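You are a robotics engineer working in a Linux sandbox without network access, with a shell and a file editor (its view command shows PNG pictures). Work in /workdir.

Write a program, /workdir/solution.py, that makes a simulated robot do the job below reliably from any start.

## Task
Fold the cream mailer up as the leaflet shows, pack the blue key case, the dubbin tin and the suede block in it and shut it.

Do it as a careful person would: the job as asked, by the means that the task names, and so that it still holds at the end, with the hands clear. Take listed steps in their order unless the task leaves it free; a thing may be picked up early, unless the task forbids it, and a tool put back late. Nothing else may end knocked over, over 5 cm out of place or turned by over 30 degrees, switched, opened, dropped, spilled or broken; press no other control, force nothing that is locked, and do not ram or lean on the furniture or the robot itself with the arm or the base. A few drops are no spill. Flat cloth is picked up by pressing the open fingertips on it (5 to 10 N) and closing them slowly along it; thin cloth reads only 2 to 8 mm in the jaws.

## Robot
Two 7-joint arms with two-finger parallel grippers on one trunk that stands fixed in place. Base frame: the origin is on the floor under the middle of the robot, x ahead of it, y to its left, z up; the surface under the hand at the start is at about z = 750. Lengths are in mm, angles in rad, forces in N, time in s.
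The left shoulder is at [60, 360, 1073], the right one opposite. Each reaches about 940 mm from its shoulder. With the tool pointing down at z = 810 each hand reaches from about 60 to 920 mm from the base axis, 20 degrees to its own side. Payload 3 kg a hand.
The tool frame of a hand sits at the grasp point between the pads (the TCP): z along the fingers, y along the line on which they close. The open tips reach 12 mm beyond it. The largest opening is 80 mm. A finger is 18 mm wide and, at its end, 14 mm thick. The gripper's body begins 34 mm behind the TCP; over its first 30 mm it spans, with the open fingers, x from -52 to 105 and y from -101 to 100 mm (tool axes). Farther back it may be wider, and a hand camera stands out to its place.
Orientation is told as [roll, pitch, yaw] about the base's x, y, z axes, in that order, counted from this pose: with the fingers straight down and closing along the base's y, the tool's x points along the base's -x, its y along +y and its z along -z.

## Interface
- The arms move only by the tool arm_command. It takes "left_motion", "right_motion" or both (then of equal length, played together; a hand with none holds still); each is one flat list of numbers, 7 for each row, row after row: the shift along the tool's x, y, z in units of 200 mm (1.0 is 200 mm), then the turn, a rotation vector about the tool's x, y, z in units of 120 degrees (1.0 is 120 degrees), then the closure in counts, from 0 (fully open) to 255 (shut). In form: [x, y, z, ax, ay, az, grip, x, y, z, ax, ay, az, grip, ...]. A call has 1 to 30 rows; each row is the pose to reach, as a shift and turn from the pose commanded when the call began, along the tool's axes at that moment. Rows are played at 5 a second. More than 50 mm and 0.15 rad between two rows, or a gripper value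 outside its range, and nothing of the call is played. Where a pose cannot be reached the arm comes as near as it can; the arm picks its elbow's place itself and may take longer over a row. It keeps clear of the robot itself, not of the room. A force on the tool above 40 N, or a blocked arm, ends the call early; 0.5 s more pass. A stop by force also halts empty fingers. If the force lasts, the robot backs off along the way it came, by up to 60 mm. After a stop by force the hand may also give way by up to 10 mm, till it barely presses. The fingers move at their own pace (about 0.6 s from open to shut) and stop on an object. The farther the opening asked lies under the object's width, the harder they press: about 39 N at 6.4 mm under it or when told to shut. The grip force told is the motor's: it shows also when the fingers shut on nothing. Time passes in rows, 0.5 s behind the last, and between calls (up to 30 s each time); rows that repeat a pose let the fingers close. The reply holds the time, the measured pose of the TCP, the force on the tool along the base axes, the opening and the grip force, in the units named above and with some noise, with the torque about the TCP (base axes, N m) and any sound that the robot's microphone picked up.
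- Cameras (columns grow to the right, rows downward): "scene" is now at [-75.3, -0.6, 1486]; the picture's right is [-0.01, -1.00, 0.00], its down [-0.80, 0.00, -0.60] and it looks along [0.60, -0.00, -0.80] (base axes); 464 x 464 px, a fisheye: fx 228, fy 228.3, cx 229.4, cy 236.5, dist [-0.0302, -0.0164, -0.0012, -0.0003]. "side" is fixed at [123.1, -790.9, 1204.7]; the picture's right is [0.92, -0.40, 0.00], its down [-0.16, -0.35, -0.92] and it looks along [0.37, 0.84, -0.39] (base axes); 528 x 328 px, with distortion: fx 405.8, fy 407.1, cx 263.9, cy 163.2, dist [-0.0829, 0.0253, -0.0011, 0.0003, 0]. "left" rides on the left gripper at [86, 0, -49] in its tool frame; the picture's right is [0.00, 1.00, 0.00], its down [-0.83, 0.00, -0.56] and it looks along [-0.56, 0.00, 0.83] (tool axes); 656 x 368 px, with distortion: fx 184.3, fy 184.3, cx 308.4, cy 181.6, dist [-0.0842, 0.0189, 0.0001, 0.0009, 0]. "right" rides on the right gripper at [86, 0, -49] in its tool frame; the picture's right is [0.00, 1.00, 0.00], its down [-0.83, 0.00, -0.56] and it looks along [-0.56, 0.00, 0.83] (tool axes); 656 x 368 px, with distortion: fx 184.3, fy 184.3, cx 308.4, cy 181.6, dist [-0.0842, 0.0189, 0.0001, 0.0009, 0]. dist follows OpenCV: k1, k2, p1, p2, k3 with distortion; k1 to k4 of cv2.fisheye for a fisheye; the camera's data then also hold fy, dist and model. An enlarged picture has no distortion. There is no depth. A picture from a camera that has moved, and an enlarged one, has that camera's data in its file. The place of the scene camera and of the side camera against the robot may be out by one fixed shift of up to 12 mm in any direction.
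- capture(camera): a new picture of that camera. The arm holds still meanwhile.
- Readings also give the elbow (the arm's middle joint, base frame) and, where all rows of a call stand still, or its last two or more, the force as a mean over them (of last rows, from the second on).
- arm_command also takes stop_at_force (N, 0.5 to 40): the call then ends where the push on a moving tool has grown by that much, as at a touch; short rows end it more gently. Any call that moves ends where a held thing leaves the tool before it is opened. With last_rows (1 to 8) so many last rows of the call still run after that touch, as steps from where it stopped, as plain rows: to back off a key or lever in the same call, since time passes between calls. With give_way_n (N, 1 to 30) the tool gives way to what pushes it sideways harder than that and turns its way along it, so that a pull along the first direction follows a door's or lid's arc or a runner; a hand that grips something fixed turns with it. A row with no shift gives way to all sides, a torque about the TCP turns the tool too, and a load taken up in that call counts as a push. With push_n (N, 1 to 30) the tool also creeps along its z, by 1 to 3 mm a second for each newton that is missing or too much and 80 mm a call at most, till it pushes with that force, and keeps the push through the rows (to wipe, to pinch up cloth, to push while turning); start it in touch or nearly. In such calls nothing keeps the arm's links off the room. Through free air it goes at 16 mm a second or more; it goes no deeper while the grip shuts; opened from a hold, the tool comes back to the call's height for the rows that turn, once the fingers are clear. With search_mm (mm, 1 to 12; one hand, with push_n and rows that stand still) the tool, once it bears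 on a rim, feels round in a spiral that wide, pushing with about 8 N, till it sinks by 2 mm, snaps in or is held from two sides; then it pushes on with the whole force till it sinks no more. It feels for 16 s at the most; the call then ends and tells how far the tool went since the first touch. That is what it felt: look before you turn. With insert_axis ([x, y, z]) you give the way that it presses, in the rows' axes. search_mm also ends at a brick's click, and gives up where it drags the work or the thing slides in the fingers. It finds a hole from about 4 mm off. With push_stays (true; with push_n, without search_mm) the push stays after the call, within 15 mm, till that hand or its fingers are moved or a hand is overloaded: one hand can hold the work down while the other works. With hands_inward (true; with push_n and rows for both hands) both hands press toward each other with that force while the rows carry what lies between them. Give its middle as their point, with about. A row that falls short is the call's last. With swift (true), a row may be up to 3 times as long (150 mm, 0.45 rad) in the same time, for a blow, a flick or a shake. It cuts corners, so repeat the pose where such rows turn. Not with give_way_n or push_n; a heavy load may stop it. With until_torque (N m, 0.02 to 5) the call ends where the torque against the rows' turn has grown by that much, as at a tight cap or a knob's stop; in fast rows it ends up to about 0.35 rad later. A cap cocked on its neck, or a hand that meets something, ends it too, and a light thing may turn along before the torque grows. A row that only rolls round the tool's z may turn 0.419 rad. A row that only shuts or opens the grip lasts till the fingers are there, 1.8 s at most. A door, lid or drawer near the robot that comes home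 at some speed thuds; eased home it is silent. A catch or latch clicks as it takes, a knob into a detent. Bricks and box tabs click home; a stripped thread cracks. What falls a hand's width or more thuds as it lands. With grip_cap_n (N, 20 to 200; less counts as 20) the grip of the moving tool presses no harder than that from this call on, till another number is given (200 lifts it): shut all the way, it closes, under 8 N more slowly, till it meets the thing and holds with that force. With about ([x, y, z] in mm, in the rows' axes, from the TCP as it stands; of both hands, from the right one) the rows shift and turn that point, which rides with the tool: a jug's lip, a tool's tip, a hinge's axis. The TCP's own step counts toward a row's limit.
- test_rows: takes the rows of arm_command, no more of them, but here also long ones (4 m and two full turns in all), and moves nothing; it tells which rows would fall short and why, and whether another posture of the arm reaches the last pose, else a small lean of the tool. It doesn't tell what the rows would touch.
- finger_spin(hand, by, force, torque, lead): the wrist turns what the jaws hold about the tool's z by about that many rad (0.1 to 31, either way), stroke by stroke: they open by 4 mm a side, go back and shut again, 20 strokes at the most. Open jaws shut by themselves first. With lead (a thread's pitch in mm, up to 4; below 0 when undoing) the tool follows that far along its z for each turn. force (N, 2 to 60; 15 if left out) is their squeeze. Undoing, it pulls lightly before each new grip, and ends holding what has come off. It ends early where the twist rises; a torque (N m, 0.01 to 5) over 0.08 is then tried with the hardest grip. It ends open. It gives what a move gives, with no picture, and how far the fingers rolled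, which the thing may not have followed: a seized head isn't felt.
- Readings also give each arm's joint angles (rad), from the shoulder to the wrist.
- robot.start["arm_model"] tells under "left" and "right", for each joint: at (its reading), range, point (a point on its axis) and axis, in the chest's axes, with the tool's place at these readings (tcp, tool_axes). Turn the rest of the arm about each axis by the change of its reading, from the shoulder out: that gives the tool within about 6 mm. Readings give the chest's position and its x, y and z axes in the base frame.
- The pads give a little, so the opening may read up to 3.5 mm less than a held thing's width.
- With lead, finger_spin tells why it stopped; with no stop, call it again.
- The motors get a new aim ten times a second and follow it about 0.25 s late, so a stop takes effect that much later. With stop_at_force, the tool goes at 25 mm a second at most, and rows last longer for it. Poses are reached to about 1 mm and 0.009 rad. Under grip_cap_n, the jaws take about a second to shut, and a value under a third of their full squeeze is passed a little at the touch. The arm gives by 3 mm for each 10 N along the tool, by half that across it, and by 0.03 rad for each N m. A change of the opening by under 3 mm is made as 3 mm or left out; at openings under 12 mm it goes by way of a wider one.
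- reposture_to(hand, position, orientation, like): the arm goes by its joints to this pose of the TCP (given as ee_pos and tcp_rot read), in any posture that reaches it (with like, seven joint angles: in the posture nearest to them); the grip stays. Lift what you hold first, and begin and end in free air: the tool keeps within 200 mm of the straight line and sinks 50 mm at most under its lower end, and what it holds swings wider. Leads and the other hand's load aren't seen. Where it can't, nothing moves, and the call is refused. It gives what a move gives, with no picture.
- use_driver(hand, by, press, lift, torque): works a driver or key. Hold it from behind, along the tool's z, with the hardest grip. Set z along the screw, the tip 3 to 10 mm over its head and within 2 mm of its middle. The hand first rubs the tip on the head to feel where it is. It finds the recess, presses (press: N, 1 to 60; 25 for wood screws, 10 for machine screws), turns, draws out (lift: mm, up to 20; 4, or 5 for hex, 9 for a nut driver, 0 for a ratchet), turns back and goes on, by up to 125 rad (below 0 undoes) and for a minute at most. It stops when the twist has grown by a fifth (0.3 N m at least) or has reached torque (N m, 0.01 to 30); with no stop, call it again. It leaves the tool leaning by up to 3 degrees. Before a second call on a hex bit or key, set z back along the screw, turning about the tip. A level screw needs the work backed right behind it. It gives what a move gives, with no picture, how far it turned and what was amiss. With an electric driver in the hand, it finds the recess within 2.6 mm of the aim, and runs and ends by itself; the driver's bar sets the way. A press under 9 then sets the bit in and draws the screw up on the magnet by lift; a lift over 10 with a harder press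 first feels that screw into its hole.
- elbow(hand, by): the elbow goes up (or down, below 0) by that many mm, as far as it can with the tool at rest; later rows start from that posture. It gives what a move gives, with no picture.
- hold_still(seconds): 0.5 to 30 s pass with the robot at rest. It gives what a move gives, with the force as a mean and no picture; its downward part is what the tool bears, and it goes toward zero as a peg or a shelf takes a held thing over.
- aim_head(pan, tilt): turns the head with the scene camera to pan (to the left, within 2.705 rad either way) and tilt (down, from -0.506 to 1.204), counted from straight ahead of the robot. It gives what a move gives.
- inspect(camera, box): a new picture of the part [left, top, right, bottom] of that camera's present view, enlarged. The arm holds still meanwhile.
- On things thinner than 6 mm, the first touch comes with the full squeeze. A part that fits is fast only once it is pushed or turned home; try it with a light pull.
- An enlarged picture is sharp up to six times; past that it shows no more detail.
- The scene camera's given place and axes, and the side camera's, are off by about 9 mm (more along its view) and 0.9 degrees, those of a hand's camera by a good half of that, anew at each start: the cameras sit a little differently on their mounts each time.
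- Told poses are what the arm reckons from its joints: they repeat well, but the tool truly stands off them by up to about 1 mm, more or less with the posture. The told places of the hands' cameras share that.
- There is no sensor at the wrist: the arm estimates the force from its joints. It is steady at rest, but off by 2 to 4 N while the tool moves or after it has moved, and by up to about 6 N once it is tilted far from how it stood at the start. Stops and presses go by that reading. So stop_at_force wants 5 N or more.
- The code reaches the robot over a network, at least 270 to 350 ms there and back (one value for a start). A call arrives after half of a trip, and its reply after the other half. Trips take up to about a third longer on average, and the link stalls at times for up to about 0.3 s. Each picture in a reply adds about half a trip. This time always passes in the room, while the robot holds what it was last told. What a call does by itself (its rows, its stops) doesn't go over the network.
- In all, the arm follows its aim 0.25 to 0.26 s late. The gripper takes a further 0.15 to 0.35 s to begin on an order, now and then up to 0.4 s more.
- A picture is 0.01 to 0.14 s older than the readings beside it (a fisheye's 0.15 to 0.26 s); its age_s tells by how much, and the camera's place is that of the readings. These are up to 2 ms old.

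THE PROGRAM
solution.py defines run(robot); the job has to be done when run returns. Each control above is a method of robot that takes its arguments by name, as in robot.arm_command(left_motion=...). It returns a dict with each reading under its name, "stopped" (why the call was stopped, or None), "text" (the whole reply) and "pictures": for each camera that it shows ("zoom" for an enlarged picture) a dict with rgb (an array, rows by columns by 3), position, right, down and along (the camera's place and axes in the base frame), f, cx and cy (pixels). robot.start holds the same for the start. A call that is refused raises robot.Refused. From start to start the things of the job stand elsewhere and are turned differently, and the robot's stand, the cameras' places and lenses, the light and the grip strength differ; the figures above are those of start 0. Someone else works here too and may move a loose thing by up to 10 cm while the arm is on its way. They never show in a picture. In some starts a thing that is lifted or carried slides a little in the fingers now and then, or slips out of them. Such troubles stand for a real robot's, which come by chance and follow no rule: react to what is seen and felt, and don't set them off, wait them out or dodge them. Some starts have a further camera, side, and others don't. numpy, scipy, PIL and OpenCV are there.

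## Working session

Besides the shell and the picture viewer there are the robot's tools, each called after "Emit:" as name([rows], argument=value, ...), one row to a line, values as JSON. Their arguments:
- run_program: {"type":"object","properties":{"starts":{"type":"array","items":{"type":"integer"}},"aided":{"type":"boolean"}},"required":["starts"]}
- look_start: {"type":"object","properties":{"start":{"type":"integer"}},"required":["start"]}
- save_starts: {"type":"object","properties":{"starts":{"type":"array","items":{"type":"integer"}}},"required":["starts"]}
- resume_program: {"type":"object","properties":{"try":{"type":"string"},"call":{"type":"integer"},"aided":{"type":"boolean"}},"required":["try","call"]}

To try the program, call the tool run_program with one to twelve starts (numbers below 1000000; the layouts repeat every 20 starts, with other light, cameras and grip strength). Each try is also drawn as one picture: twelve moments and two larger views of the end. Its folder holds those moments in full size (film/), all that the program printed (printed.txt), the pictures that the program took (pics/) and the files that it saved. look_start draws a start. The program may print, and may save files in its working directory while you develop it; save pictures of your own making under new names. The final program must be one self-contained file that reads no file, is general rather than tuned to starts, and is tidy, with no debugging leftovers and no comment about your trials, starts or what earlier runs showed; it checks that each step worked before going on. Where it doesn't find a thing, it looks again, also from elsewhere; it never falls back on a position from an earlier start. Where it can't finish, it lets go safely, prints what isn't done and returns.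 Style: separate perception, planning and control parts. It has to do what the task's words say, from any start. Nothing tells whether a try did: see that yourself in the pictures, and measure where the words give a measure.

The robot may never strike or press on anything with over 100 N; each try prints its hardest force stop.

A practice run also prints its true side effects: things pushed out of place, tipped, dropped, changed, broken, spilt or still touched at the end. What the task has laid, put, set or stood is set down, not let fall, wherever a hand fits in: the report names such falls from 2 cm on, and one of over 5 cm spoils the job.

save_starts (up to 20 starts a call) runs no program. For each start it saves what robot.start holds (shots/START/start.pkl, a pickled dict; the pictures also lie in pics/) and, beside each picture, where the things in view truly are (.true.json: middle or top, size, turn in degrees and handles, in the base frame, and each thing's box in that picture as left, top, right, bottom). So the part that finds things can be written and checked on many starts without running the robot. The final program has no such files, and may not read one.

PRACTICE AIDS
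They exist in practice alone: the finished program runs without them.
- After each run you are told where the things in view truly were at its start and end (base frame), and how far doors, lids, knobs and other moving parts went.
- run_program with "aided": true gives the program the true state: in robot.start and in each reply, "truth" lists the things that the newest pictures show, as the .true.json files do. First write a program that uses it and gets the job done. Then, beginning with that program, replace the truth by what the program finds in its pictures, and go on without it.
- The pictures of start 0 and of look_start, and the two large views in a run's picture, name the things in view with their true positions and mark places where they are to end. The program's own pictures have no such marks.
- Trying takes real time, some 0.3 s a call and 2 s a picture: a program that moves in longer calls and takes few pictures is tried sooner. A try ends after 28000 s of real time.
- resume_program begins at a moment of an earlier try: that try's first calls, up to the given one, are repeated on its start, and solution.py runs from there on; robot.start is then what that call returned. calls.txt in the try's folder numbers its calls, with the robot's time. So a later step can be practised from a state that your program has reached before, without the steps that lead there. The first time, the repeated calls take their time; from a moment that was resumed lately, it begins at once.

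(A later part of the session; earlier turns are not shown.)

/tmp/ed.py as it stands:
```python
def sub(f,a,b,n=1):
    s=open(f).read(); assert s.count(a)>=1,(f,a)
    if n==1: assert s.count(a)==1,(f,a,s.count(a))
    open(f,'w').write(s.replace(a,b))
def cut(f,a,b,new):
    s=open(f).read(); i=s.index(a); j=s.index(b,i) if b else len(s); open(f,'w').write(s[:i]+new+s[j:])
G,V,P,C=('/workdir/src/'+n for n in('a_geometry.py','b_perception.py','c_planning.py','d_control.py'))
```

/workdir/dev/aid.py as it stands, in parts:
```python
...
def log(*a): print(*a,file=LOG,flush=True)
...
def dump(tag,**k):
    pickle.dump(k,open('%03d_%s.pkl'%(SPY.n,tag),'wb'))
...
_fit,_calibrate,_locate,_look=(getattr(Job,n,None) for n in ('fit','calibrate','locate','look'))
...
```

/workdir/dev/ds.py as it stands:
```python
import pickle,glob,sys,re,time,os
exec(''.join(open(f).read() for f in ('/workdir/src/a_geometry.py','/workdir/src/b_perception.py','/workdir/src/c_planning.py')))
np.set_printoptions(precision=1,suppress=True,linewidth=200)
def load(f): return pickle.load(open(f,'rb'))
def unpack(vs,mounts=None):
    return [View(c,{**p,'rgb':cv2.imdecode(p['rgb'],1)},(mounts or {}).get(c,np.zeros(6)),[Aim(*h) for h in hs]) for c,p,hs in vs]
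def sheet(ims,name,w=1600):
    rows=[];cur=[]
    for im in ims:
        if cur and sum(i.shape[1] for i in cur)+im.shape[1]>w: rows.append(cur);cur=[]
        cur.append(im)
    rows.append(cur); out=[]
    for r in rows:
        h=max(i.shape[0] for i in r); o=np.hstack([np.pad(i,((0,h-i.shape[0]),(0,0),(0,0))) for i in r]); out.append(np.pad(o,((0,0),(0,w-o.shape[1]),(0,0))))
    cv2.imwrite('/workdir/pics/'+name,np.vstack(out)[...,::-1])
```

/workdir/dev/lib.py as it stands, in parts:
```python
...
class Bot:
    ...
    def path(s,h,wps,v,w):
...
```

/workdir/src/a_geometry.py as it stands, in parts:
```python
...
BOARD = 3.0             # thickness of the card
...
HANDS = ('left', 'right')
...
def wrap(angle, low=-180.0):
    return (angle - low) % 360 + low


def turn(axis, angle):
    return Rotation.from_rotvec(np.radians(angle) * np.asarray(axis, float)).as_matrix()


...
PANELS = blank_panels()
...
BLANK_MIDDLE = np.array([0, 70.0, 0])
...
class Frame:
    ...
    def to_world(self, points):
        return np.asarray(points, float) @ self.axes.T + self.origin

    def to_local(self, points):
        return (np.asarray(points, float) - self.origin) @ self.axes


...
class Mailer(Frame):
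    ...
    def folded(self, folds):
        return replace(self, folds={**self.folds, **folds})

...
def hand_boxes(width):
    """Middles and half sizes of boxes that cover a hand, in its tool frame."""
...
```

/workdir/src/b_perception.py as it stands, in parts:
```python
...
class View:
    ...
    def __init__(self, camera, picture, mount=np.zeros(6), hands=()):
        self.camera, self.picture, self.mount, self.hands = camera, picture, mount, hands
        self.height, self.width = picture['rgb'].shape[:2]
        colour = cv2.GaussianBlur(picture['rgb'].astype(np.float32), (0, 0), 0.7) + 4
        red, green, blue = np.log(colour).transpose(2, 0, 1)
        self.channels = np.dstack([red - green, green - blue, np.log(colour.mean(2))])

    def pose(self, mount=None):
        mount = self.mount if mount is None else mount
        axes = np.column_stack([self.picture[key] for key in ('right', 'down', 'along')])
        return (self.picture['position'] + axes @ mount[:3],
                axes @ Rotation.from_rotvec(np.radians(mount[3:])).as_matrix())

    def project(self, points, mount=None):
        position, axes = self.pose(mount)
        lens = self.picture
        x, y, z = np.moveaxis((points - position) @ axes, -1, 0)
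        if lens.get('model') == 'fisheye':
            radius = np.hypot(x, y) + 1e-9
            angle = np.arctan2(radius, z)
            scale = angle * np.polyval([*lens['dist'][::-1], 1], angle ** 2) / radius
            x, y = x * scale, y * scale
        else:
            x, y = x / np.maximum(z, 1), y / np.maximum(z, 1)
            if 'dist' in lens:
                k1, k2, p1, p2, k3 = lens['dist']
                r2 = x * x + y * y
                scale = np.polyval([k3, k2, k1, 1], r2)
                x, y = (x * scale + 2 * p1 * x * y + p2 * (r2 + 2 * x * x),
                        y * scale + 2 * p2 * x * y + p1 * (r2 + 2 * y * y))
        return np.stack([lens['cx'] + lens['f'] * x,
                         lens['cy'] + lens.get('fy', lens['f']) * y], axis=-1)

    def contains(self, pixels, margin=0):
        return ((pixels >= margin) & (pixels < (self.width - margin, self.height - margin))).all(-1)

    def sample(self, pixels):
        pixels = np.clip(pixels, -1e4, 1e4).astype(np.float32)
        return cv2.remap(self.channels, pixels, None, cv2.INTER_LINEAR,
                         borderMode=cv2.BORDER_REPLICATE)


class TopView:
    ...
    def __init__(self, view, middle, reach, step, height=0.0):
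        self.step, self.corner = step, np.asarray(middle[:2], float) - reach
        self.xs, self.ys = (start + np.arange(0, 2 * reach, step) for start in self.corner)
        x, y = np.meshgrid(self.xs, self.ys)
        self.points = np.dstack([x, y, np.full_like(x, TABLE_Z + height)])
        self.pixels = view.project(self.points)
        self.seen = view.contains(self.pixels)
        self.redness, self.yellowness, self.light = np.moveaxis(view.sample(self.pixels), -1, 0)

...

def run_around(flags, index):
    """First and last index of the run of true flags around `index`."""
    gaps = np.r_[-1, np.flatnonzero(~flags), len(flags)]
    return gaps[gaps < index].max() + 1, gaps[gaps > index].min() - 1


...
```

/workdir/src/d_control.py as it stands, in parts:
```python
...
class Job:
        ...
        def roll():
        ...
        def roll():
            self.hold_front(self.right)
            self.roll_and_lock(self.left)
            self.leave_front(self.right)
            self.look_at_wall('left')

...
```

View /workdir/pics/a.png

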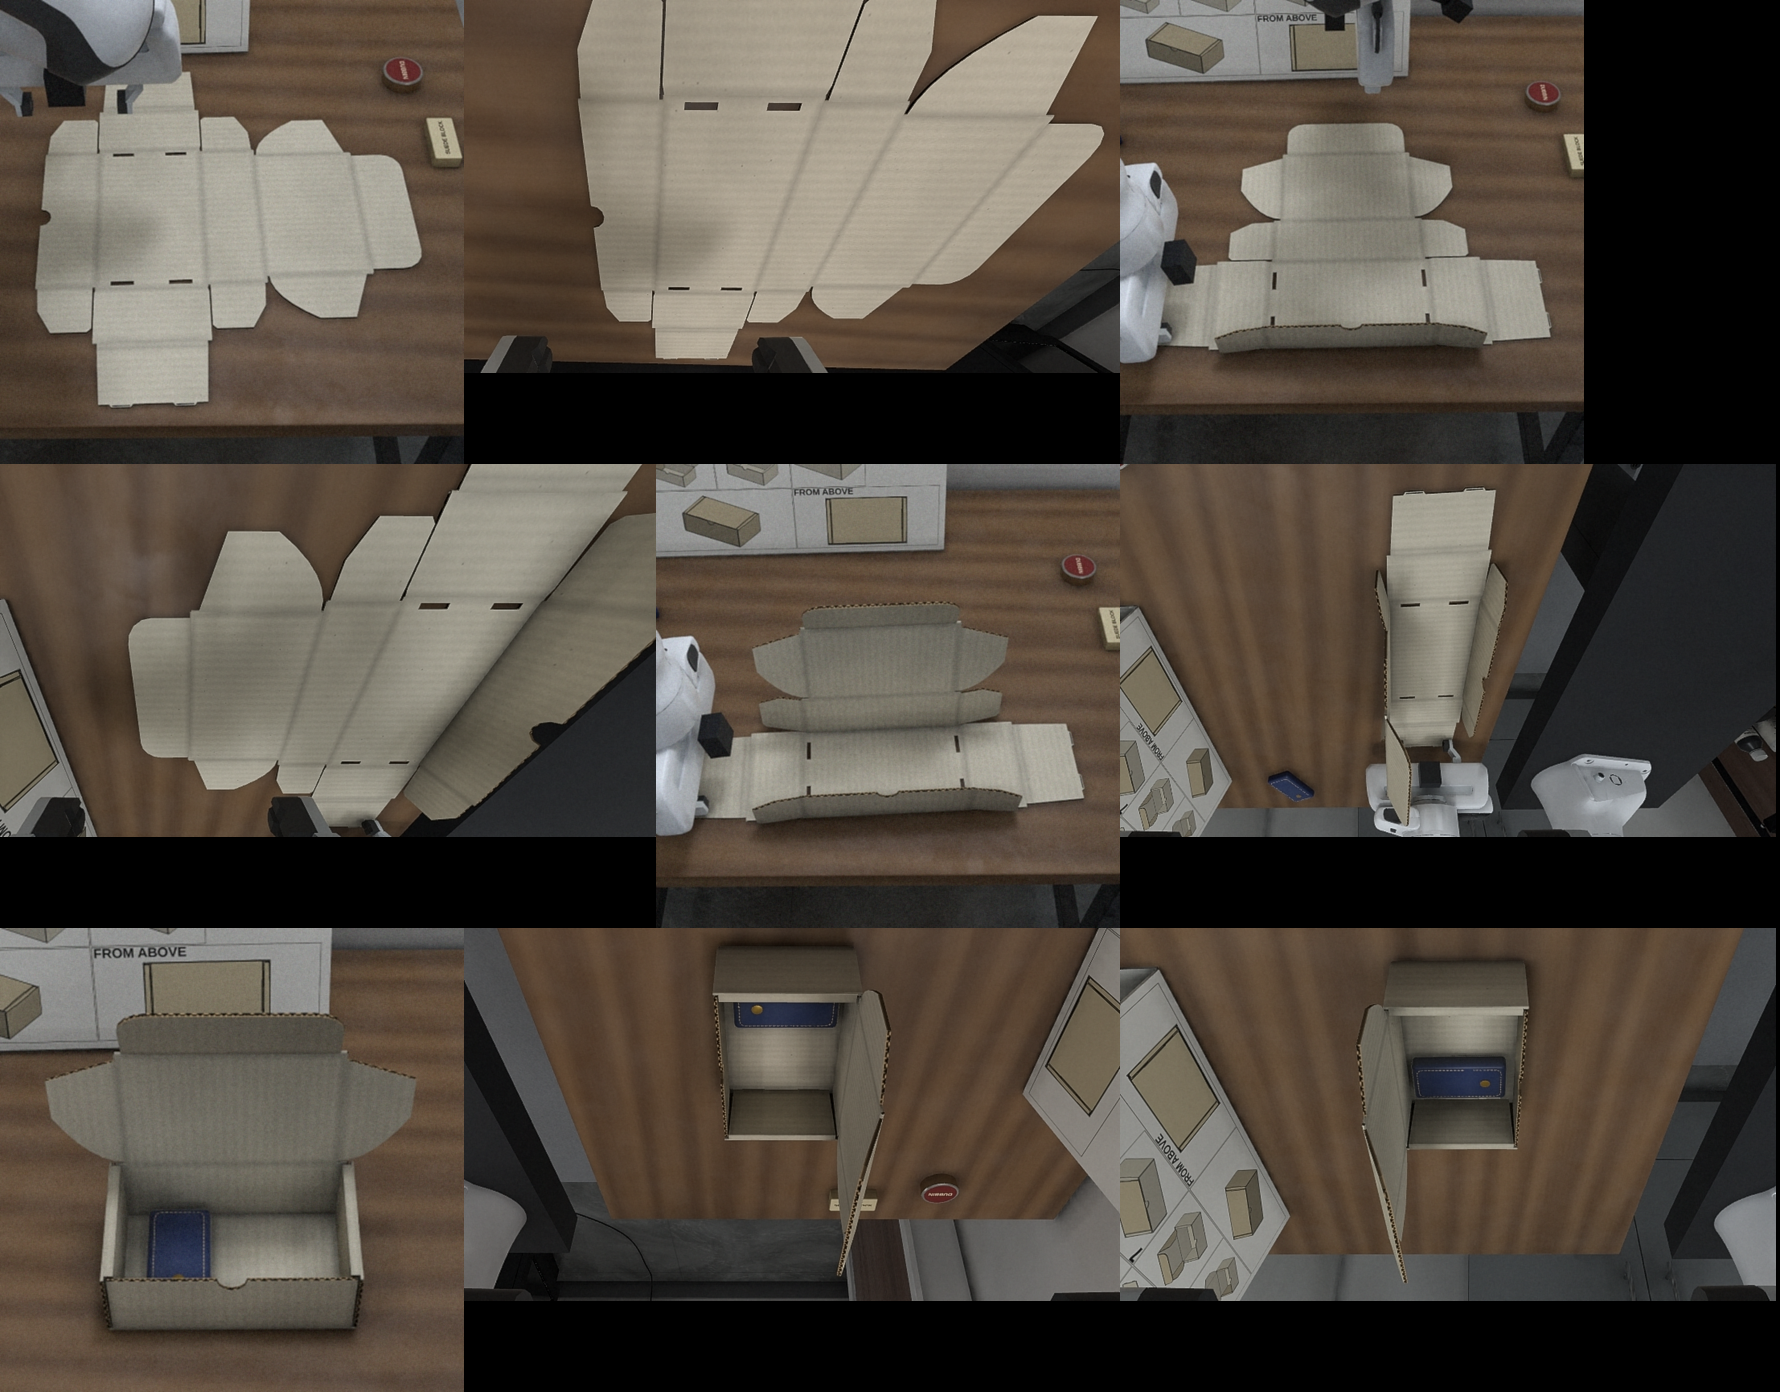

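```bash
cd /workdir; cat > /tmp/e3.py <<'E'
exec(open('/tmp/ed.py').read())
sub(V,"""        self.channels = np.dstack([red - green, green - blue, np.log(colour.mean(2))])
""","""        self.channels = np.dstack([red - green, green - blue, np.log(colour.mean(2))])
        self.paleness = self.channels @ np.float32([-1.5, 0, 1])
        self.slopes = self.slopes_at(0.7)

    def slopes_at(self, blur):
        soft = cv2.GaussianBlur(self.paleness, (0, 0), blur)
        return np.dstack(np.gradient(soft)[::-1])
""")
sub(V,"""    def pose(self, mount=None):
        mount = self.mount if mount is None else mount
        axes = np.column_stack([self.picture[key] for key in ('right', 'down', 'along')])
        return (self.picture['position'] + axes @ mount[:3],
                axes @ Rotation.from_rotvec(np.radians(mount[3:])).as_matrix())

    def project(self, points, mount=None):
        position, axes = self.pose(mount)
""","""    def pose(self):
        axes = np.column_stack([self.picture[key] for key in ('right', 'down', 'along')])
        return self.picture['position'] + axes @ self.mount[:3], axes @ turn(self.mount[3:], 1)

    def project(self, points):
        position, axes = self.pose()
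""")
sub(V,"""    def sample(self, pixels):
        pixels = np.clip(pixels, -1e4, 1e4).astype(np.float32)
        return cv2.remap(self.channels, pixels, None, cv2.INTER_LINEAR,
                         borderMode=cv2.BORDER_REPLICATE)
""","""    def behind_hands(self, points):
        hidden = np.zeros(len(points), bool)
        for hand, (tcp, axes, width) in zip(HANDS, self.hands):
            middles, halves = (boxes[4 * (hand == self.camera):, None] for boxes in hand_boxes(width))
            eye = (self.pose()[0] - tcp) @ axes
            ray = (points - tcp) @ axes - eye
            ends = [(middles + sign * (halves + 3) - eye) / ray for sign in (-1, 1)]
            enters, leaves = np.minimum(*ends).max(2), np.maximum(*ends).min(2)
            hidden |= ((enters < np.minimum(leaves, 1)) & (leaves > 0)).any(0)
        return hidden


def sample(image, pixels):
    pixels = np.clip(pixels, -1e4, 1e4).astype(np.float32)
    return cv2.remap(image, pixels, None, cv2.INTER_LINEAR, borderMode=cv2.BORDER_REPLICATE)
""")
sub(V,"np.moveaxis(view.sample(self.pixels), -1, 0)","np.moveaxis(\n            sample(view.channels, self.pixels), -1, 0)")
sub(V,"def run_around(flags, index):",'''def sides_of(panel):
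    """The ends of each side of a panel, and the direction out of the panel."""
    corners = np.array(panel.outline, float)
    for first, last in zip(corners, np.roll(corners, -1, axis=0)):
        normal = (last - first)[::-1] * (1, -1) / np.linalg.norm(last - first)
        yield first, last, normal * np.sign(normal @ (first - corners.mean(0)))


def rim_points(spacing=5.0):
    """Points round each panel: panel, place, outward direction and the crease there (or 0)."""
    found = []
    for index, (name, panel) in enumerate(PANELS.items()):
        joined = [(max(index, number), np.float32(other.outline))
                  for number, (called, other) in enumerate(PANELS.items())
                  if name == other.parent or called == panel.parent]
        for first, last, outward in sides_of(panel):
            count = round(np.linalg.norm(last - first) / spacing)
            for place in first + np.outer(np.arange(count) + 0.5, last - first) / max(count, 1):
                crease = max(number * (cv2.pointPolygonTest(outline, place + outward, False) > 0)
                             for number, outline in joined)
                found.append((index, (*place, BOARD / 2), (*outward, 0), crease))
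    return [np.array(column) for column in zip(*found)]


def is_carried(name, by):
    return name == by or name is not None and is_carried(PANELS[name].parent, by)


RIM_PANEL, RIM_PLACE, RIM_OUTWARD, RIM_CREASE = rim_points()
CARRIES = np.array([[is_carried(name, by) for name in PANELS] for by in PANELS])
BOUNDS = np.array([np.resize([(*outward, -outward @ first) for first, _, outward in sides_of(panel)],
                             (9, 3)) for panel in PANELS.values()])


def card_along_rays(eye, points, motions):
    """For each panel and point, how far toward the eye the line of sight meets it (else nan)."""
    rotations, shifts = motions[:, :3, :3], motions[:, None, :3, 3]
    local = (points - shifts) @ rotations
    ray = (eye - shifts) @ rotations - local
    share = (BOARD / 2 - local[..., 2]) / ray[..., 2]
    hit = local + share[..., None] * ray
    hit[..., 2] = 1
    inside = (hit @ BOUNDS.transpose(0, 2, 1)).max(2) < 0
    return np.where(inside, share * np.linalg.norm(eye - points, axis=1), np.nan)


class Rims:
    """The rims of the card's pale faces that a camera would see of a mailer."""

    def __init__(self, view, mailer, panels=CARRIES[0]):
        self.view = view
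        eye, motions = view.pose()[0], mailer.motions()
        fold = np.array([mailer.folds[name] for name in PANELS])[RIM_CREASE]
        chosen = panels[RIM_PANEL] & ((RIM_CREASE == 0) | (np.abs(fold) > 25))
        panel, fold, cut = RIM_PANEL[chosen], fold[chosen, None], RIM_CREASE[chosen] == 0
        rotations = motions[panel, :3, :3]
        points = np.einsum('nij,nj->ni', rotations, RIM_PLACE[chosen]) + motions[panel, :3, 3]
        outward = np.einsum('nij,nj->ni', rotations, RIM_OUTWARD[chosen])
        sight = (eye - points) / np.linalg.norm(eye - points, axis=1, keepdims=True)
        side = np.sign((sight * rotations[..., 2]).sum(1, keepdims=True))
        face = side * rotations[..., 2]
        inset = np.maximum(side, -0.5) * np.tan(np.radians(np.minimum(fold, 120) / 2))
        points += BOARD / 2 * (face - inset * outward)

        pixels = view.project(points)
        moves = np.stack([view.project(points + axis) - pixels for axis in np.eye(3)], axis=2)
        along = np.einsum('nij,nj->ni', moves, np.cross(face, outward))
        normals = along[:, ::-1] * (1, -1) / (np.linalg.norm(along, axis=1, keepdims=True) + 1e-9)
        rates = np.einsum('ni,nij->nj', normals, moves)
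        edge_on = cut * np.maximum((sight * outward).sum(1), 0)
        sign = np.sign((rates * (outward - edge_on[:, None] * face)).sum(1, keepdims=True))
        scales = np.linalg.norm(rates, axis=1) + 1e-9
        bare = np.isnan(card_along_rays(eye, points + 3.5 * sign * rates / scales[:, None], motions))
        seen = (view.contains(pixels, 4) & ((points - eye) @ view.pose()[1][:, 2] > 20)
                & (np.linalg.norm(along, axis=1) > 0.25 * scales) & ~view.behind_hands(points)
                & ~(card_along_rays(eye, points - 2.5 * outward, motions) > 0.5).any(0))
        self.stark = (bare.all(0) | (BOARD * edge_on * scales > 1.2))[seen]
        self.weights = np.where(self.stark, 1.0, 0.4) * np.clip(5 * (sight * face).sum(1), 0.3, 1)[seen]
        self.panels, self.points, self.pixels = panel[seen], points[seen], pixels[seen]
        self.normals, self.rates, self.scales = (sign * normals)[seen], (sign * rates)[seen], scales[seen]

    def match(self, reach):
        """For each rim point: how many pixels outward its edge shows, and how plainly (0 to 1)."""
        if not len(self.points):
            return np.zeros((2, 0))
        steps = np.arange(-15, 16.0)
        slopes = sample(self.view.slopes, self.pixels[:, None] + steps[:, None] * self.normals[:, None])
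        falling = -np.einsum('nsi,ni->ns', slopes, self.normals)
        crossing = np.einsum('nsi,ni->ns', slopes, self.normals[:, ::-1] * (1, -1))
        edge = np.maximum(falling, -np.where(self.stark, 0.3, 1)[:, None] * falling)
        peak = (edge[:, 1:-1] >= edge[:, :-2]) & (edge[:, 1:-1] > edge[:, 2:])
        plain = np.tanh(np.maximum(edge - 0.7 * np.abs(crossing) - 0.02, 0)
                        / np.where(self.stark, 0.16, 0.06)[:, None])[:, 1:-1]
        plain *= peak * np.exp(-0.5 * (steps[1:-1] / np.hypot(reach * self.scales, 1)[:, None]) ** 2)
        rows, best = np.arange(len(edge)), plain.argmax(1)
        before, at, after = (edge[rows, best + step] for step in range(3))
        nudge = np.clip((after - before) / (4 * at - 2 * before - 2 * after + 1e-6), -0.5, 0.5)
        return steps[best + 1] + nudge, plain[rows, best]

    def support(self, reach):
        """For each panel, the weight of its rim points that show and of all that should."""
        return np.array([np.bincount(self.panels, self.weights * share, len(PANELS))
                         for share in (self.match(reach)[1], 1)])


def support(mailer, views, reach, panels=CARRIES[0]):
    return sum(Rims(view, mailer, panels).support(reach) for view in views)


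def evidence(mailer, views, reach, panels=CARRIES[0]):
    """For each panel, by how much the pictures speak for its being where the mailer has it."""
    shown, due = support(mailer, views, reach, panels)
    return shown - 0.35 * due


def refine(mailer, views, reaches=(6, 4, 3, 2, 1.5, 1.5), free_mounts=False):
    """Fit the place, the folds and perhaps the cameras' mounts to the edges near the model's rims."""
    cameras = sorted({view.camera for view in views})
    count = 2 + len(PANELS)
    spread = np.r_[20, 20, 5, np.full(len(PANELS) - 1, 1e-3 if free_mounts else 6),
                   np.tile([7, 7, 7, 0.6, 0.6, 0.6] if free_mounts else np.full(6, 1e-4), len(cameras))]
    mounts = {view.camera: view.mount for view in views}
    change = np.r_[np.zeros(count), *(mounts[camera] * free_mounts for camera in cameras)]
    creases = np.array([(*(panel.crease or (0, 0)), BOARD / 2, 1) for panel in PANELS.values()])
    lines = np.array([np.cross((*panel.outward, 0), Z) if panel.parent else Z
                      for panel in PANELS.values()])
    for reach in reaches:
        motions = mailer.motions()[:, :3]
        pivots, axes = (np.einsum('kij,kj->ki', motions[..., :len(local.T)], local)
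                        for local in (creases, lines))
        tables, misses, weights = [], [], []
        for view in views:
            rims = Rims(view, mailer)
            offsets, plain = rims.match(reach)
            eye, camera_axes = view.pose()
            table = np.zeros((len(offsets), len(spread)))
            table[:, :2] = rims.rates[:, :2]
            table[:, 2:count] = np.radians(CARRIES.T[rims.panels] * np.einsum(
                'nki,ni->nk', np.cross(axes, rims.points[:, None] - pivots), rims.rates))
            first = count + 6 * cameras.index(view.camera)
            table[:, first:first + 6] = -np.hstack([
                rims.rates @ camera_axes, np.radians(np.cross(rims.points - eye, rims.rates) @ camera_axes)])
            noise = np.hypot(0.5, 0.5 * rims.scales)
            tables.append(table / noise[:, None])
            misses.append(offsets / noise)
            weights.append(rims.weights * plain / 3)
        table, miss, weight = map(np.concatenate, (tables, misses, weights))
        step = np.zeros(len(spread))
        for tolerance in (3 * reach, 1.5 * reach, reach, reach / 1.5):
            weighed = table.T * weight / (1 + ((miss - table @ step) / tolerance) ** 2)
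            step = np.linalg.solve(weighed @ table + np.diag(spread ** -2.0),
                                   weighed @ miss - change / spread ** 2)
        change += step
        mailer = Mailer(mailer.x + step[0], mailer.y + step[1], wrap(mailer.yaw + step[2]), {
            name: mailer.folds[name] + more for name, more in zip(PANELS, np.r_[0, step[3:count]])})
        for camera, more in zip(cameras, step[count:].reshape(-1, 6)):
            mounts[camera] += more * free_mounts
    return mailer


def search_place(mailer, view, panels=CARRIES[0]):
    """The mailer shifted and turned to where its stark rims best meet the picture's edges."""
    rims = Rims(view, mailer, panels)
    picked = np.flatnonzero(rims.stark)
    picked = picked[::len(picked) // 130 + 1]
    if len(picked) < 10:
        return mailer
    blur = 4 * np.median(rims.scales)
    slopes = view.slopes_at(blur) * blur
    local = mailer.to_local(rims.points[picked])
    shifts = np.array([(x, y, 0) for x in range(-120, 121, 8) for y in range(-120, 121, 8)])
    best = (-np.inf, mailer)
    for spin in range(-36, 37, 3):
        turned = replace(mailer, yaw=wrap(mailer.yaw + spin))
        pixels = view.project(turned.to_world(local) + shifts[:, None])
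        falling = -(sample(slopes, pixels) * (rims.normals[picked] @ turn(Z, spin)[:2, :2])).sum(2)
        scores = (np.tanh(falling / 0.25) * view.contains(pixels)).mean(1)
        if scores.max() > best[0]:
            x, y, _ = mailer.origin + shifts[scores.argmax()]
            best = scores.max(), replace(turned, x=x, y=y)
    return best[1]


def search_fold(mailer, views, name):
    """The mailer with one fold set to the angle that the pictures speak for most."""
    index, expected = list(PANELS).index(name), mailer.folds[name]

    def merit(angle):
        each = evidence(mailer.folded({name: angle}), views, 2.5, CARRIES[index])
        return np.maximum(each, 0).sum() + min(each[index], 0) - abs(angle - expected) / 25

    angles = np.r_[expected, -8:181 if 'wing' in name else 130:2 if name == 'back' else 4]
    return mailer.folded({name: max(angles, key=merit)})


def fit_mailer(guess, views, loose):
    """The mailer that the pictures show; the `loose` folds may be far from those of the guess."""
    steady = ~CARRIES[[name in loose and name != 'floor' for name in PANELS]].any(0)
    starts = [guess, search_place(guess, views[0], steady if steady.sum() > 5 else CARRIES[0])]
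    mailer = max((refine(start, views, (6, 4, 2)) for start in starts),
                 key=lambda fitted: evidence(fitted, views, 1.5).sum())
    searched = mailer
    for name in PANELS:
        if name in loose and name != 'floor' and 'top' not in name:
            searched = search_fold(searched, views, name)
    return max((refine(start, views, (3, 2, 1.5, 1.5)) for start in (mailer, searched)),
               key=lambda fitted: evidence(fitted, views, 1.5).sum())


def calibrate(blank, views):
    """Correct the cameras' mounts by the flat blank; the first view is the scene camera's."""
    by_scene, by_hands = (refine(search_place(blank, some[0]), some, (10, 6, 4, 3))
                          for some in (views[:1], views[1:]))
    apart = by_hands.to_world(BLANK_MIDDLE) - by_scene.to_world(BLANK_MIDDLE)
    views[0].mount[:3] += apart @ views[0].pose()[1]
    flat = Mailer(by_hands.x, by_hands.y, by_hands.yaw)
    return refine(flat, views, (10, 10, 6, 4, 3, 2, 1.5, 1.5, 1.5), free_mounts=True)


def run_around(flags, index):''')
E
python3 /tmp/e3.py; cat >> dev/ds.py <<'E'
def overlay(v,m,k=1,reach=1.5):
    im=cv2.resize(v.picture['rgb'],None,fx=k,fy=k,interpolation=cv2.INTER_CUBIC); im=np.clip(im*1.3,0,255).astype(np.uint8); r=Rims(v,m); o,p=r.match(reach)
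    for px,s,q in zip(r.pixels,r.stark,p): cv2.circle(im,tuple(np.round(((px+.5)*k-.5)*8).astype(int)),8,((0,255,0) if s else (0,200,255)) if q>.35 else ((255,0,0) if s else (255,0,255)),-1,shift=3)
    return im
def perr(e,t): return np.array([*t.to_local(e.origin)[:2],wrap(e.yaw-t.yaw)])
def calib(d):
    D=load(glob.glob(d+'/*_calib.pkl')[0]); mounts={c:np.zeros(6) for c in('scene',*HANDS)}; vs=unpack(D['views'],mounts)
    m=calibrate(Mailer(*D['guess']),vs); return D,vs,m,mounts
E
cat > dev/t_cal.py <<'E'
exec(open('/workdir/dev/ds.py').read())
for d in sorted(sum((glob.glob('/workdir/runs/'+a+'*') for a in sys.argv[1:]),[])):
    if not glob.glob(d+'/*_calib.pkl'): continue
    t=time.time(); D,vs,m,mounts=calib(d); pickle.dump(mounts,open(d+'/mounts.pkl','wb'))
    s=[Rims(v,m).support(1.5).sum(1) for v in vs]
    print(d[-11:],'err',perr(m,Mailer(*D['true'])),'sup',' '.join('%.2f'%(a/b) for a,b in s),*(np.round(mounts[c],1) for c in mounts),'%.1fs'%(time.time()-t))
sheet([overlay(v,m) for v in vs[:3]],'a.png',1780)
E
python3 dev/t_cal.py 048
```

```text
048_start21 err [-0.3  0.2 -0.4] sup 0.85 0.84 0.73 0.76 0.86 [13.6  0.6 25.5  0.7 -0.7  0.5] [-0.9 -0.   9.9  0.  -0.4  0.5] [ 2.1 -5.4  8.2  0.5  0.4  0.3] 3.3s
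048_start24 err [ 0.2 -0.4 -0.1] sup 0.87 0.82 0.80 0.75 0.79 [  1.2 -15.2  -0.8  -0.6   0.2   0.2] [-3.8  8.   8.   0.2  0.1 -0.5] [3.5 4.9 0.6 1.  0.2 0. ] 3.6s
048_start25 err [-0.8 -0.1 -0.4] sup 0.85 0.80 0.61 0.57 0.77 [-0.2  5.2  4.7 -0.2 -1.   1.7] [-3.6  0.7  8.4  0.1  0.4  0.4] [-2.4  2.3  6.   0.7  0.3  0.2] 3.5s
048_start27 err [0.4 0.1 0.2] sup 0.84 0.72 0.71 0.81 0.77 [ 9.3  7.  -1.3  0.2  0.2 -0.6] [ 2.2 -0.8  3.1  0.7  0.1 -0.6] [ 0.6 -1.2  0.1  0.2  0.2  0.2] 2.7s
048_start28 err [-0.1  0.1 -0.1] sup 0.84 0.62 0.79 0.77 0.84 [10.9 10.  27.4  0.4  1.4  0.3] [12.2  1.9  5.1 -0.8 -0.5  0.3] [-2.6 -5.9 -1.7 -0.5 -0.2  0.2] 4.6s
048_start29 err [-0.5  0.4 -0.2] sup 0.87 0.79 0.69 0.72 0.82 [ 9.5  7.8 21.4 -0.7 -0.5  0.5] [-0.9  3.   5.9  0.5  0.   0.5] [ 3.3  4.8  7.1  0.1 -0.2  0.2] 4.2s
048_start31 err [-0.9  0.3  0.1] sup 0.89 0.75 0.73 0.67 0.68 [-8.4 -3.1 -4.5 -0.2  0.3 -0.2] [-1.2  1.2  7.4  0.3  0.  -0.1] [-4.5  5.2  3.   0.7  0.7 -0.4] 4.4s
048_start32 err [ 1.3  0.7 -0. ] sup 0.85 0.71 0.85 0.80 0.87 [-1.3  3.9 -2.5  0.3 -0.4  0. ] [ 5.   0.8  2.1  0.  -0.3  0.3] [ 0.9 -4.8  1.  -0.5  0.2  0.3] 3.6s
048_start33 err [-0.3 -0.1  0.4] sup 0.84 0.71 0.85 0.88 0.60 [-17.1  -9.9  21.   -0.2   0.7  -0.2] [ 0.9  6.1 -5.1  0.8 -0.3 -0.3] [ 4.6  0.6  2.5  0.2 -0.  -0.4] 3.3s
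048_start34 err [ 0.1  0.8 -0.2] sup 0.82 0.66 0.82 0.74 0.68 [-9.8 11.7  4.4  0.9 -0.1 -0.3] [-3.4  2.8  1.6 -0.1  0.2 -0.2] [-0.9 -0.8 -1.7  0.3  0.1  0.1] 3.9s
048_start35 err [ 0.5  0.7 -0.4] sup 0.84 0.70 0.69 0.67 0.85 [-8.5 -1.4 32.3 -0.3 -0.8 -0.5] [ 3.4  5.   2.8  0.3 -0.4  0.3] [-1.9  0.7 -1.2  0.3  0.3 -0.1] 5.6s
048_start36 err [-1.   0.8  0.1] sup 0.85 0.75 0.72 0.67 0.83 [-1.2  3.4 13.2 -0.1 -0.1 -0.6] [ 1.6 -2.2  7.9  0.4 -0.   0.1] [-3.2 -2.4 11.1  0.1  0.   0.3] 4.9s
```

```bash
cd /workdir; cat > /tmp/e4.py <<'E'
exec(open('/tmp/ed.py').read())
sub(V,"""        self.paleness = self.channels @ np.float32([-1.5, 0, 1])
""","""        self.paleness = colour @ np.float32([-0.7, 1, 1])
        self.brightness = cv2.GaussianBlur(colour.mean(2), (0, 0), 8)[..., None] + 10
""")
sub(V,"return np.dstack(np.gradient(soft)[::-1])","return np.dstack(np.gradient(soft)[::-1]) / self.brightness")
E
python3 /tmp/e4.py; python3 dev/t_cal.py 048 051 | cut -c1-170; cat > dev/t_res.py <<'E'
exec(open('/workdir/dev/ds.py').read())
R={}; M=[]
for d in sorted(glob.glob('/workdir/runs/048_*')+glob.glob('/workdir/runs/045_*')):
    if not glob.glob(d+'/*_calib.pkl'): continue
    D,vs,m,mounts=calib(d); M.append([mounts[c] for c in mounts])
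    for v in vs:
        r=Rims(v,m); o,p=r.match(1.5); L=m.to_local(r.points); mm=o/np.hypot(*r.rates[:,:2].T)
        for k,l,x,q in zip(r.panels,L,mm,p):
            if q<.4: continue
            n=list(PANELS)[k]; S=list(sides_of(PANELS[n])); j=np.argmin([abs(w@(l[:2]-a)) for a,b,w in S]); a,b,w=S[j]
            R.setdefault((n.replace('left ','').replace('right ',''),tuple(np.abs((a+b)/2).round().astype(int).tolist()),int(np.sign((a+b)[1]))),[]).append(x)
print(np.mean(M,0),np.std(M,0),sep='\n')
print('; '.join('%s %s%+d %.1f'%(*k,np.median(x)) for k,x in sorted(R.items()) if len(x)>30))
E
python3 dev/t_res.py
```

```text
048_start21 err [-0.4  0.2 -0.4] sup 0.84 0.81 0.72 0.77 0.85 [13.   0.6 24.   0.7 -0.6  0.4] [-0.5 -0.5  9.7 -0.  -0.4  0.5] [ 2.3 -5.7  7.9  0.5  0.4  0.2] 3.1s
048_start24 err [ 0.1 -0.4 -0.1] sup 0.86 0.81 0.81 0.77 0.81 [  1.  -14.1  -2.   -0.5   0.2   0.2] [-3.7  7.7  7.7  0.2  0.1 -0.5] [3.5 4.6 0.3 0.9 0.2 0. ] 3.4s
048_start25 err [-0.9 -0.1 -0.4] sup 0.82 0.76 0.58 0.60 0.77 [-0.4  5.   3.6 -0.2 -1.   1.7] [-2.  -0.6  8.  -0.1  0.3  0.4] [-2.9  1.6  5.4  0.6  0.4  0.2] 3.4s
048_start27 err [0.6 0.  0.2] sup 0.81 0.70 0.72 0.80 0.76 [ 9.5  6.4 -3.2  0.2  0.2 -0.5] [ 2.4 -0.9  2.6  0.7  0.1 -0.6] [ 1.4 -1.5 -0.2  0.1  0.1  0.2] 3.0s
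048_start28 err [-0.2  0.  -0. ] sup 0.82 0.61 0.77 0.77 0.83 [11.   9.6 25.9  0.4  1.4  0.3] [12.3  1.4  4.7 -0.9 -0.5  0.2] [-2.7 -5.9 -2.  -0.5 -0.2  0.2] 3.3s
048_start29 err [-0.3  0.4 -0.1] sup 0.87 0.78 0.70 0.73 0.80 [ 9.6  8.1 20.3 -0.7 -0.5  0.4] [-0.9  2.4  5.3  0.4  0.   0.5] [ 3.3  4.8  6.8  0.1 -0.2  0.1] 3.5s
048_start31 err [-0.7  0.3  0.2] sup 0.87 0.73 0.72 0.69 0.71 [-8.  -1.9 -5.5 -0.2  0.2 -0.3] [-1.1  1.   7.1  0.2  0.  -0.1] [-5.   5.   2.6  0.7  0.7 -0.4] 3.3s
048_start32 err [ 1.1  0.6 -0. ] sup 0.84 0.72 0.83 0.79 0.84 [-1.4  3.6 -3.7  0.2 -0.4  0. ] [ 4.6  0.3  1.9 -0.1 -0.3  0.3] [ 0.8 -4.9  0.7 -0.5  0.2  0.3] 2.6s
048_start33 err [-0.3 -0.1  0.4] sup 0.83 0.70 0.84 0.87 0.61 [-16.6 -10.   19.5  -0.2   0.7  -0.2] [ 0.8  5.9 -5.4  0.8 -0.3 -0.3] [ 4.3  0.5  2.2  0.2 -0.  -0.4] 2.8s
048_start34 err [-0.   0.7 -0.3] sup 0.83 0.68 0.82 0.75 0.68 [-9.7 11.8  2.9  0.9 -0.1 -0.3] [-3.2  2.6  1.2 -0.2  0.2 -0.1] [-1.  -1.2 -2.   0.3  0.1  0.1] 2.8s
048_start35 err [ 0.2  0.6 -0.3] sup 0.83 0.72 0.66 0.67 0.83 [-8.3 -1.5 30.6 -0.3 -0.8 -0.6] [ 3.   4.7  2.6  0.2 -0.4  0.3] [-2.1  0.6 -1.7  0.3  0.4 -0.1] 2.9s
048_start36 err [-0.9  0.7  0.2] sup 0.86 0.76 0.72 0.68 0.83 [-0.8  3.  11.9 -0.2 -0.1 -0.7] [ 1.5 -2.4  7.5  0.4 -0.   0. ] [-3.2 -2.8 10.8  0.   0.   0.3] 3.4s
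051_start29 err [-0.3  0.4 -0.2] sup 0.87 0.78 0.69 0.72 0.81 [ 9.4  8.3 20.6 -0.6 -0.5  0.5] [-0.8  2.4  5.3  0.4 -0.   0.5] [ 3.5  5.   6.8  0.1 -0.2  0.1] 2.8s
051_start31 err [-0.8  0.3  0.2] sup 0.87 0.72 0.72 0.68 0.70 [-7.7 -1.8 -6.  -0.2  0.2 -0.3] [-1.2  0.7  7.1  0.3  0.  -0.1] [-5.   5.1  2.5  0.7  0.7 -0.4] 2.8s
051_start34 err [-0.   0.7 -0.3] sup 0.83 0.69 0.82 0.75 0.68 [-9.8 11.8  1.6  0.9 -0.1 -0.3] [-3.3  2.4  1.3 -0.2  0.2 -0.1] [-1.  -1.2 -2.1  0.3  0.1  0.2] 2.8s
051_start36 err [-0.8  0.7  0.2] sup 0.85 0.77 0.72 0.68 0.83 [-0.8  3.  12.4 -0.2 -0.1 -0.6] [ 1.3 -2.   7.5  0.4 -0.   0.1] [-3.3 -2.7 11.1  0.   0.   0.3] 2.6s
[[-0.2  4.   9.6  0.1  0.1  0.1]
 [ 0.3  1.6  4.5  0.  -0.1  0. ]
 [-0.   0.8  2.   0.2  0.2  0.1]]
[[ 8.1  8.5 11.7  0.5  0.6  0.6]
 [ 3.4  2.9  4.9  0.4  0.3  0.3]
 [ 3.5  3.4  4.1  0.4  0.4  0.3]]
back (0, 117)+1 -0.4; back ear (103, 114)+1 0.4; back ear (112, 59)+1 -1.2; back ear (128, 106)+1 0.7; back ear (138, 62)+1 0.4; back ear (140, 82)+1 1.0; floor (0, 56)-1 -0.0; floor (0, 56)+1 -0.2; front (0, 117)-1 -0.0; front ear (103, 114)-1 -0.1; front ear (112, 59)-1 -0.9; front ear (128, 106)-1 0.2; front ear (138, 62)-1 0.7; front ear (140, 82)-1 0.9; inner (190, 53)-1 -0.9; inner (190, 53)+1 -0.5; inner (218, 0)+0 0.2; lid (0, 227)+1 -0.3; lid (82, 172)+1 -0.1; outer (124, 58)-1 -0.4; outer (124, 58)+1 -0.4; outer (154, 0)+0 -1.0; top (158, 55)-1 -1.5; top (158, 55)+1 -1.1; tuck (0, 281)+1 -0.0; tuck (63, 278)+1 0.8; tuck (74, 266)+1 0.5; tuck (77, 243)+1 -0.2; wing (86, 121)+1 0.0; wing (94, 124)+1 0.6; wing (102, 129)+1 0.8; wing (107, 211)+1 -0.1; wing (110, 136)+1 1.3; wing (118, 146)+1 1.6; wing (127, 159)+1 1.2; wing (132, 184)+1 0.6
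```

```bash
cd /workdir; cat > dev/t_look.py <<'E'
exec(open('/workdir/dev/ds.py').read())
SH={'back':'B','front':'F','lid':'L','tuck':'T'}
for s in HANDS:
    for b,c in (('inner','I'),('outer','O'),('top','T'),('wing','W'),('back ear','b'),('front ear','f')): SH[f'{s} {b}']=s[0]+c
def line(f,D,e,vs,t0):
    t=Mailer(*D['true']); fr=D['fresh']; E={n:e.folds[n]-t.folds[n] for n in SH if n in fr}
    for s in HANDS:
        if f'{s} top' in E and f'{s} inner' in E: E[f'{s} inner']+=E.pop(f'{s} top')
    a,b=support(e,vs,1.5).sum(1); pe=perr(e,t)
    return pe,E,'%s %s %s sup%.2f %s %.0fs'%(f.split('/')[-2][-2:],os.path.basename(f)[:3],pe,a/b,' '.join('%s%d%+.0f'%(SH[n],t.folds[n],x) for n,x in E.items() if abs(x)>3),time.time()-t0)
def run_dir(d):
    D,vs,prev,mounts=calib(d); out=[]; pt=Mailer(*D['true'])
    for f in sorted(glob.glob(d+'/*_look.pkl')):
        D=load(f); vs=unpack(D['views'],mounts); g=Mailer(*D['guess']); t0=time.time()
        g=g.folded({n:prev.folds[n] for n in PANELS if n not in D['loose'] or len(D['loose'])>15})
        prev=fit_mailer(g,vs,D['loose']); out.append(line(f,D,prev,vs,t0))
    return out
if __name__=='__main__':
    from multiprocessing import Pool
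    cv2.setNumThreads(1); ds=sorted(sum((glob.glob('/workdir/runs/'+a+'*') for a in sys.argv[2:]),[])); thr=float(sys.argv[1])
    R=sum(Pool(2).map(run_dir,ds,1),[])
    for pe,E,l in R:
        if np.abs(pe/(1.5,1.5,.7)).max()>thr or max(map(abs,E.values()),default=0)>4*thr: print(l)
    P=np.array([r[0] for r in R]); print(len(R),'mean',P.mean(0).round(2).tolist(),'med abs',np.median(abs(P),0).round(2).tolist(),'p95',np.percentile(abs(P),95,axis=0).round(2).tolist())
    print(' '.join('%s %.1f/%.1f'%(SH[n],np.median(x),np.percentile(np.abs(x),90)) for n in SH if (x:=[r[1][n] for r in R if n in r[1]])))
E
OMP_NUM_THREADS=1 OPENBLAS_NUM_THREADS=1 python3 dev/t_look.py 0 048_start24 048_start33
```

```text
24 045 [ 1.3 -0.6 -0. ] sup0.83 F0+4 lI0-3 lf0-4 rO0-5 rT0+5 1s
24 053 [ 1.5 -0.6  0.1] sup0.84 lI0-6 lO0+3 rO0-5 rT0+4 1s
24 060 [ 1.6 -0.6  0.1] sup0.84 F8+3 lI0-5 lO0+3 rO0-5 1s
24 067 [ 1.4 -0.7  0.2] sup0.83 lI0-6 lO0+3 lb0+3 rO0-6 rT0+3 1s
24 077 [ 0.7 -0.8  0.2] sup0.75 lI0-7 rO0-5 2s
24 084 [ 0.8 -0.8  0.2] sup0.75 lI0-8 rO0-4 1s
24 090 [ 0.7 -0.6  0.2] sup0.74 lO0+5 lb0+4 rO0+3 rT0-8 rb0+5 2s
24 095 [-1.5  0.9  0.1] sup0.73 rI0-4 2s
24 112 [0.7 0.6 0.2] sup0.71  2s
24 118 [-0.6  2.  -0. ] sup0.74 lW0+4 1s
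24 125 [-0.6  1.7 -0.3] sup0.72 lW0+4 2s
24 131 [-0.4  1.9 -0.3] sup0.73 lI0+3 lW0+4 1s
24 138 [-0.7  1.7 -0.2] sup0.73 lW0+4 2s
24 144 [-0.6  2.  -0.1] sup0.73 lW0+4 1s
24 151 [-0.8  1.8 -0. ] sup0.69 lW0+4 2s
24 167 [1.1 1.3 0. ] sup0.55 lW0+5 lb-13+10 rb-13+11 3s
24 174 [-1.1  0.6 -0.1] sup0.58  1s
24 180 [-1.2  0.9 -0.1] sup0.61 lW0+5 2s
24 185 [-1.1  0.2  0.2] sup0.61 lI0+3 2s
24 199 [ 0.4  0.8 -0. ] sup0.62  3s
24 209 [0.4 0.6 0.4] sup0.62  1s
24 226 [-2.1 -0.4  0.1] sup0.56 rI0-8 2s
24 236 [-2.  -1.1 -0. ] sup0.55 lf85+4 rI0-10 rO0+3 2s
24 242 [-0.9  0.6  0.4] sup0.57  1s
24 261 [-1.4 -0.4  0.2] sup0.56  4s
24 291 [-1.   0.4  0.3] sup0.56 rT88-15 7s
24 318 [-0.5  1.5  0.1] sup0.55 rI90-12 7s
24 333 [-0.1  1.5  0.2] sup0.56 rI90-12 2s
24 350 [-0.3  1.7  0.1] sup0.54 rI90-11 rb89-11 rf89-10 9s
24 368 [-0.6  1.   0.2] sup0.53 rI90-11 rb89-11 1s
24 384 [-0.7  0.9  0.2] sup0.54 rI90-11 rb89-11 2s
24 403 [0.3 1.  0.3] sup0.54 lI90-23 rI91-18 2s
24 417 [-0.9  0.3  0.5] sup0.54 L0-4 rI91-18 rb89-11 2s
24 432 [0.4 0.6 0.4] sup0.64 lI90-36 lW92-28 rI91-27 rW103-30 4s
33 045 [-0.6  0.5  0.5] sup0.87 lb0+5 1s
33 053 [-0.2  0.4  0.2] sup0.87 lb0+5 1s
33 059 [-0.2  0.5  0.2] sup0.86 lb0+5 1s
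33 066 [-0.6  0.7  0.2] sup0.84 lb0+4 1s
33 076 [-1.4  1.3  0.2] sup0.76 lb0+4 1s
33 083 [-1.1  1.1  0.2] sup0.77 lb0+3 1s
33 089 [-1.2  2.1  0.2] sup0.79 lb0+3 1s
33 094 [-1.7  0.6  0. ] sup0.72 rI0-4 1s
33 111 [0.6 0.1 0.4] sup0.67  1s
33 117 [-0.5  0.3  0.3] sup0.72  1s
33 125 [-0.4  0.3  0.1] sup0.72  2s
33 131 [-0.3  0.3  0.1] sup0.72  1s
33 139 [-0.1  0.1  0.5] sup0.69 T27+4 2s
33 154 [ 0.7 -0.  -0. ] sup0.51 L1-5 T27+28 lW0+20 lb-11+9 2s
33 161 [-1.1  1.7  0.5] sup0.58 F79-5 T27+26 lW0+5 rW0+10 rb-11+4 1s
33 167 [-1.1  1.5  0.6] sup0.59 F79-4 T27+31 lW0+5 rT0+5 rW0+12 rb-11+4 2s
33 172 [-1.7  0.9  0.2] sup0.54 T27+26 lW0-4 rf0-4 2s
33 185 [-0.3 -0.4  0.1] sup0.53 T27+42 3s
33 195 [-0.8 -0.8 -0.1] sup0.53 T27+43 2s
33 213 [-0.7  1.2  0.2] sup0.58 lW0-4 rf85-4 10s
33 223 [-2.1  1.7  0.3] sup0.55 T27+54 rf85-4 3s
33 233 [-1.6  1.   0.1] sup0.54 T27+55 rf85-5 2s
33 239 [-1.1 -0.3 -0.5] sup0.50 T27+71 lW0-5 rI0-5 2s
33 258 [-1.6  0.3  0.3] sup0.50 T27+76 lW0-5 4s
33 289 [-1.8  2.2  0.6] sup0.42 L0-3 T27+77 lW0-8 rI0+105 rW0-4 7s
33 307 [-1.4  2.1  0.6] sup0.49 T27+89 lW0-5 4s
33 344 [-2.3  0.4  0.4] sup0.48 L0-4 T27+110 rT90+8 6s
33 372 [-2.5  2.2  0.4] sup0.46 L0-6 T27+136 lI90-5 rT90+13 rW0+4 7s
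33 388 [-2.2  1.8  0.5] sup0.49 L-1-5 T25+139 lW0-3 rT90+13 2s
33 404 [-1.6  1.9  0.5] sup0.49 L-1-5 T24+140 lW0-3 lf89-6 rT90+14 1s
33 420 [-1.9  1.8  0.4] sup0.48 L-1-5 T24+140 lW0-4 lf89-6 rT90+15 2s
33 446 [-2.3  1.8  0.6] sup0.48 L0-3 T24+148 lf89-5 rT89+17 2s
33 459 [-2.8  1.8  0.3] sup0.50 B90+5 L0-9 T24+147 rW172-5 2s
33 474 [-1.   0.3 -0.1] sup0.45 L91-10 lI90+9 lW97-6 lb89+4 lf89-7 rT89+13 4s
68 mean [-0.69, 0.75, 0.18] med abs [0.97, 0.8, 0.2] p95 [2.23, 2.1, 0.55]
B 0.5/1.8 F -0.6/2.4 L -1.8/4.7 T 1.6/136.4 lI 0.0/6.5 lO -0.2/2.3 lW 0.2/5.2 lb 1.6/4.2 lf 0.9/3.2 rI -3.8/17.6 rO -0.2/4.8 rT 1.8/15.0 rW -0.1/4.3 rb 0.3/11.0 rf -0.0/4.2
```

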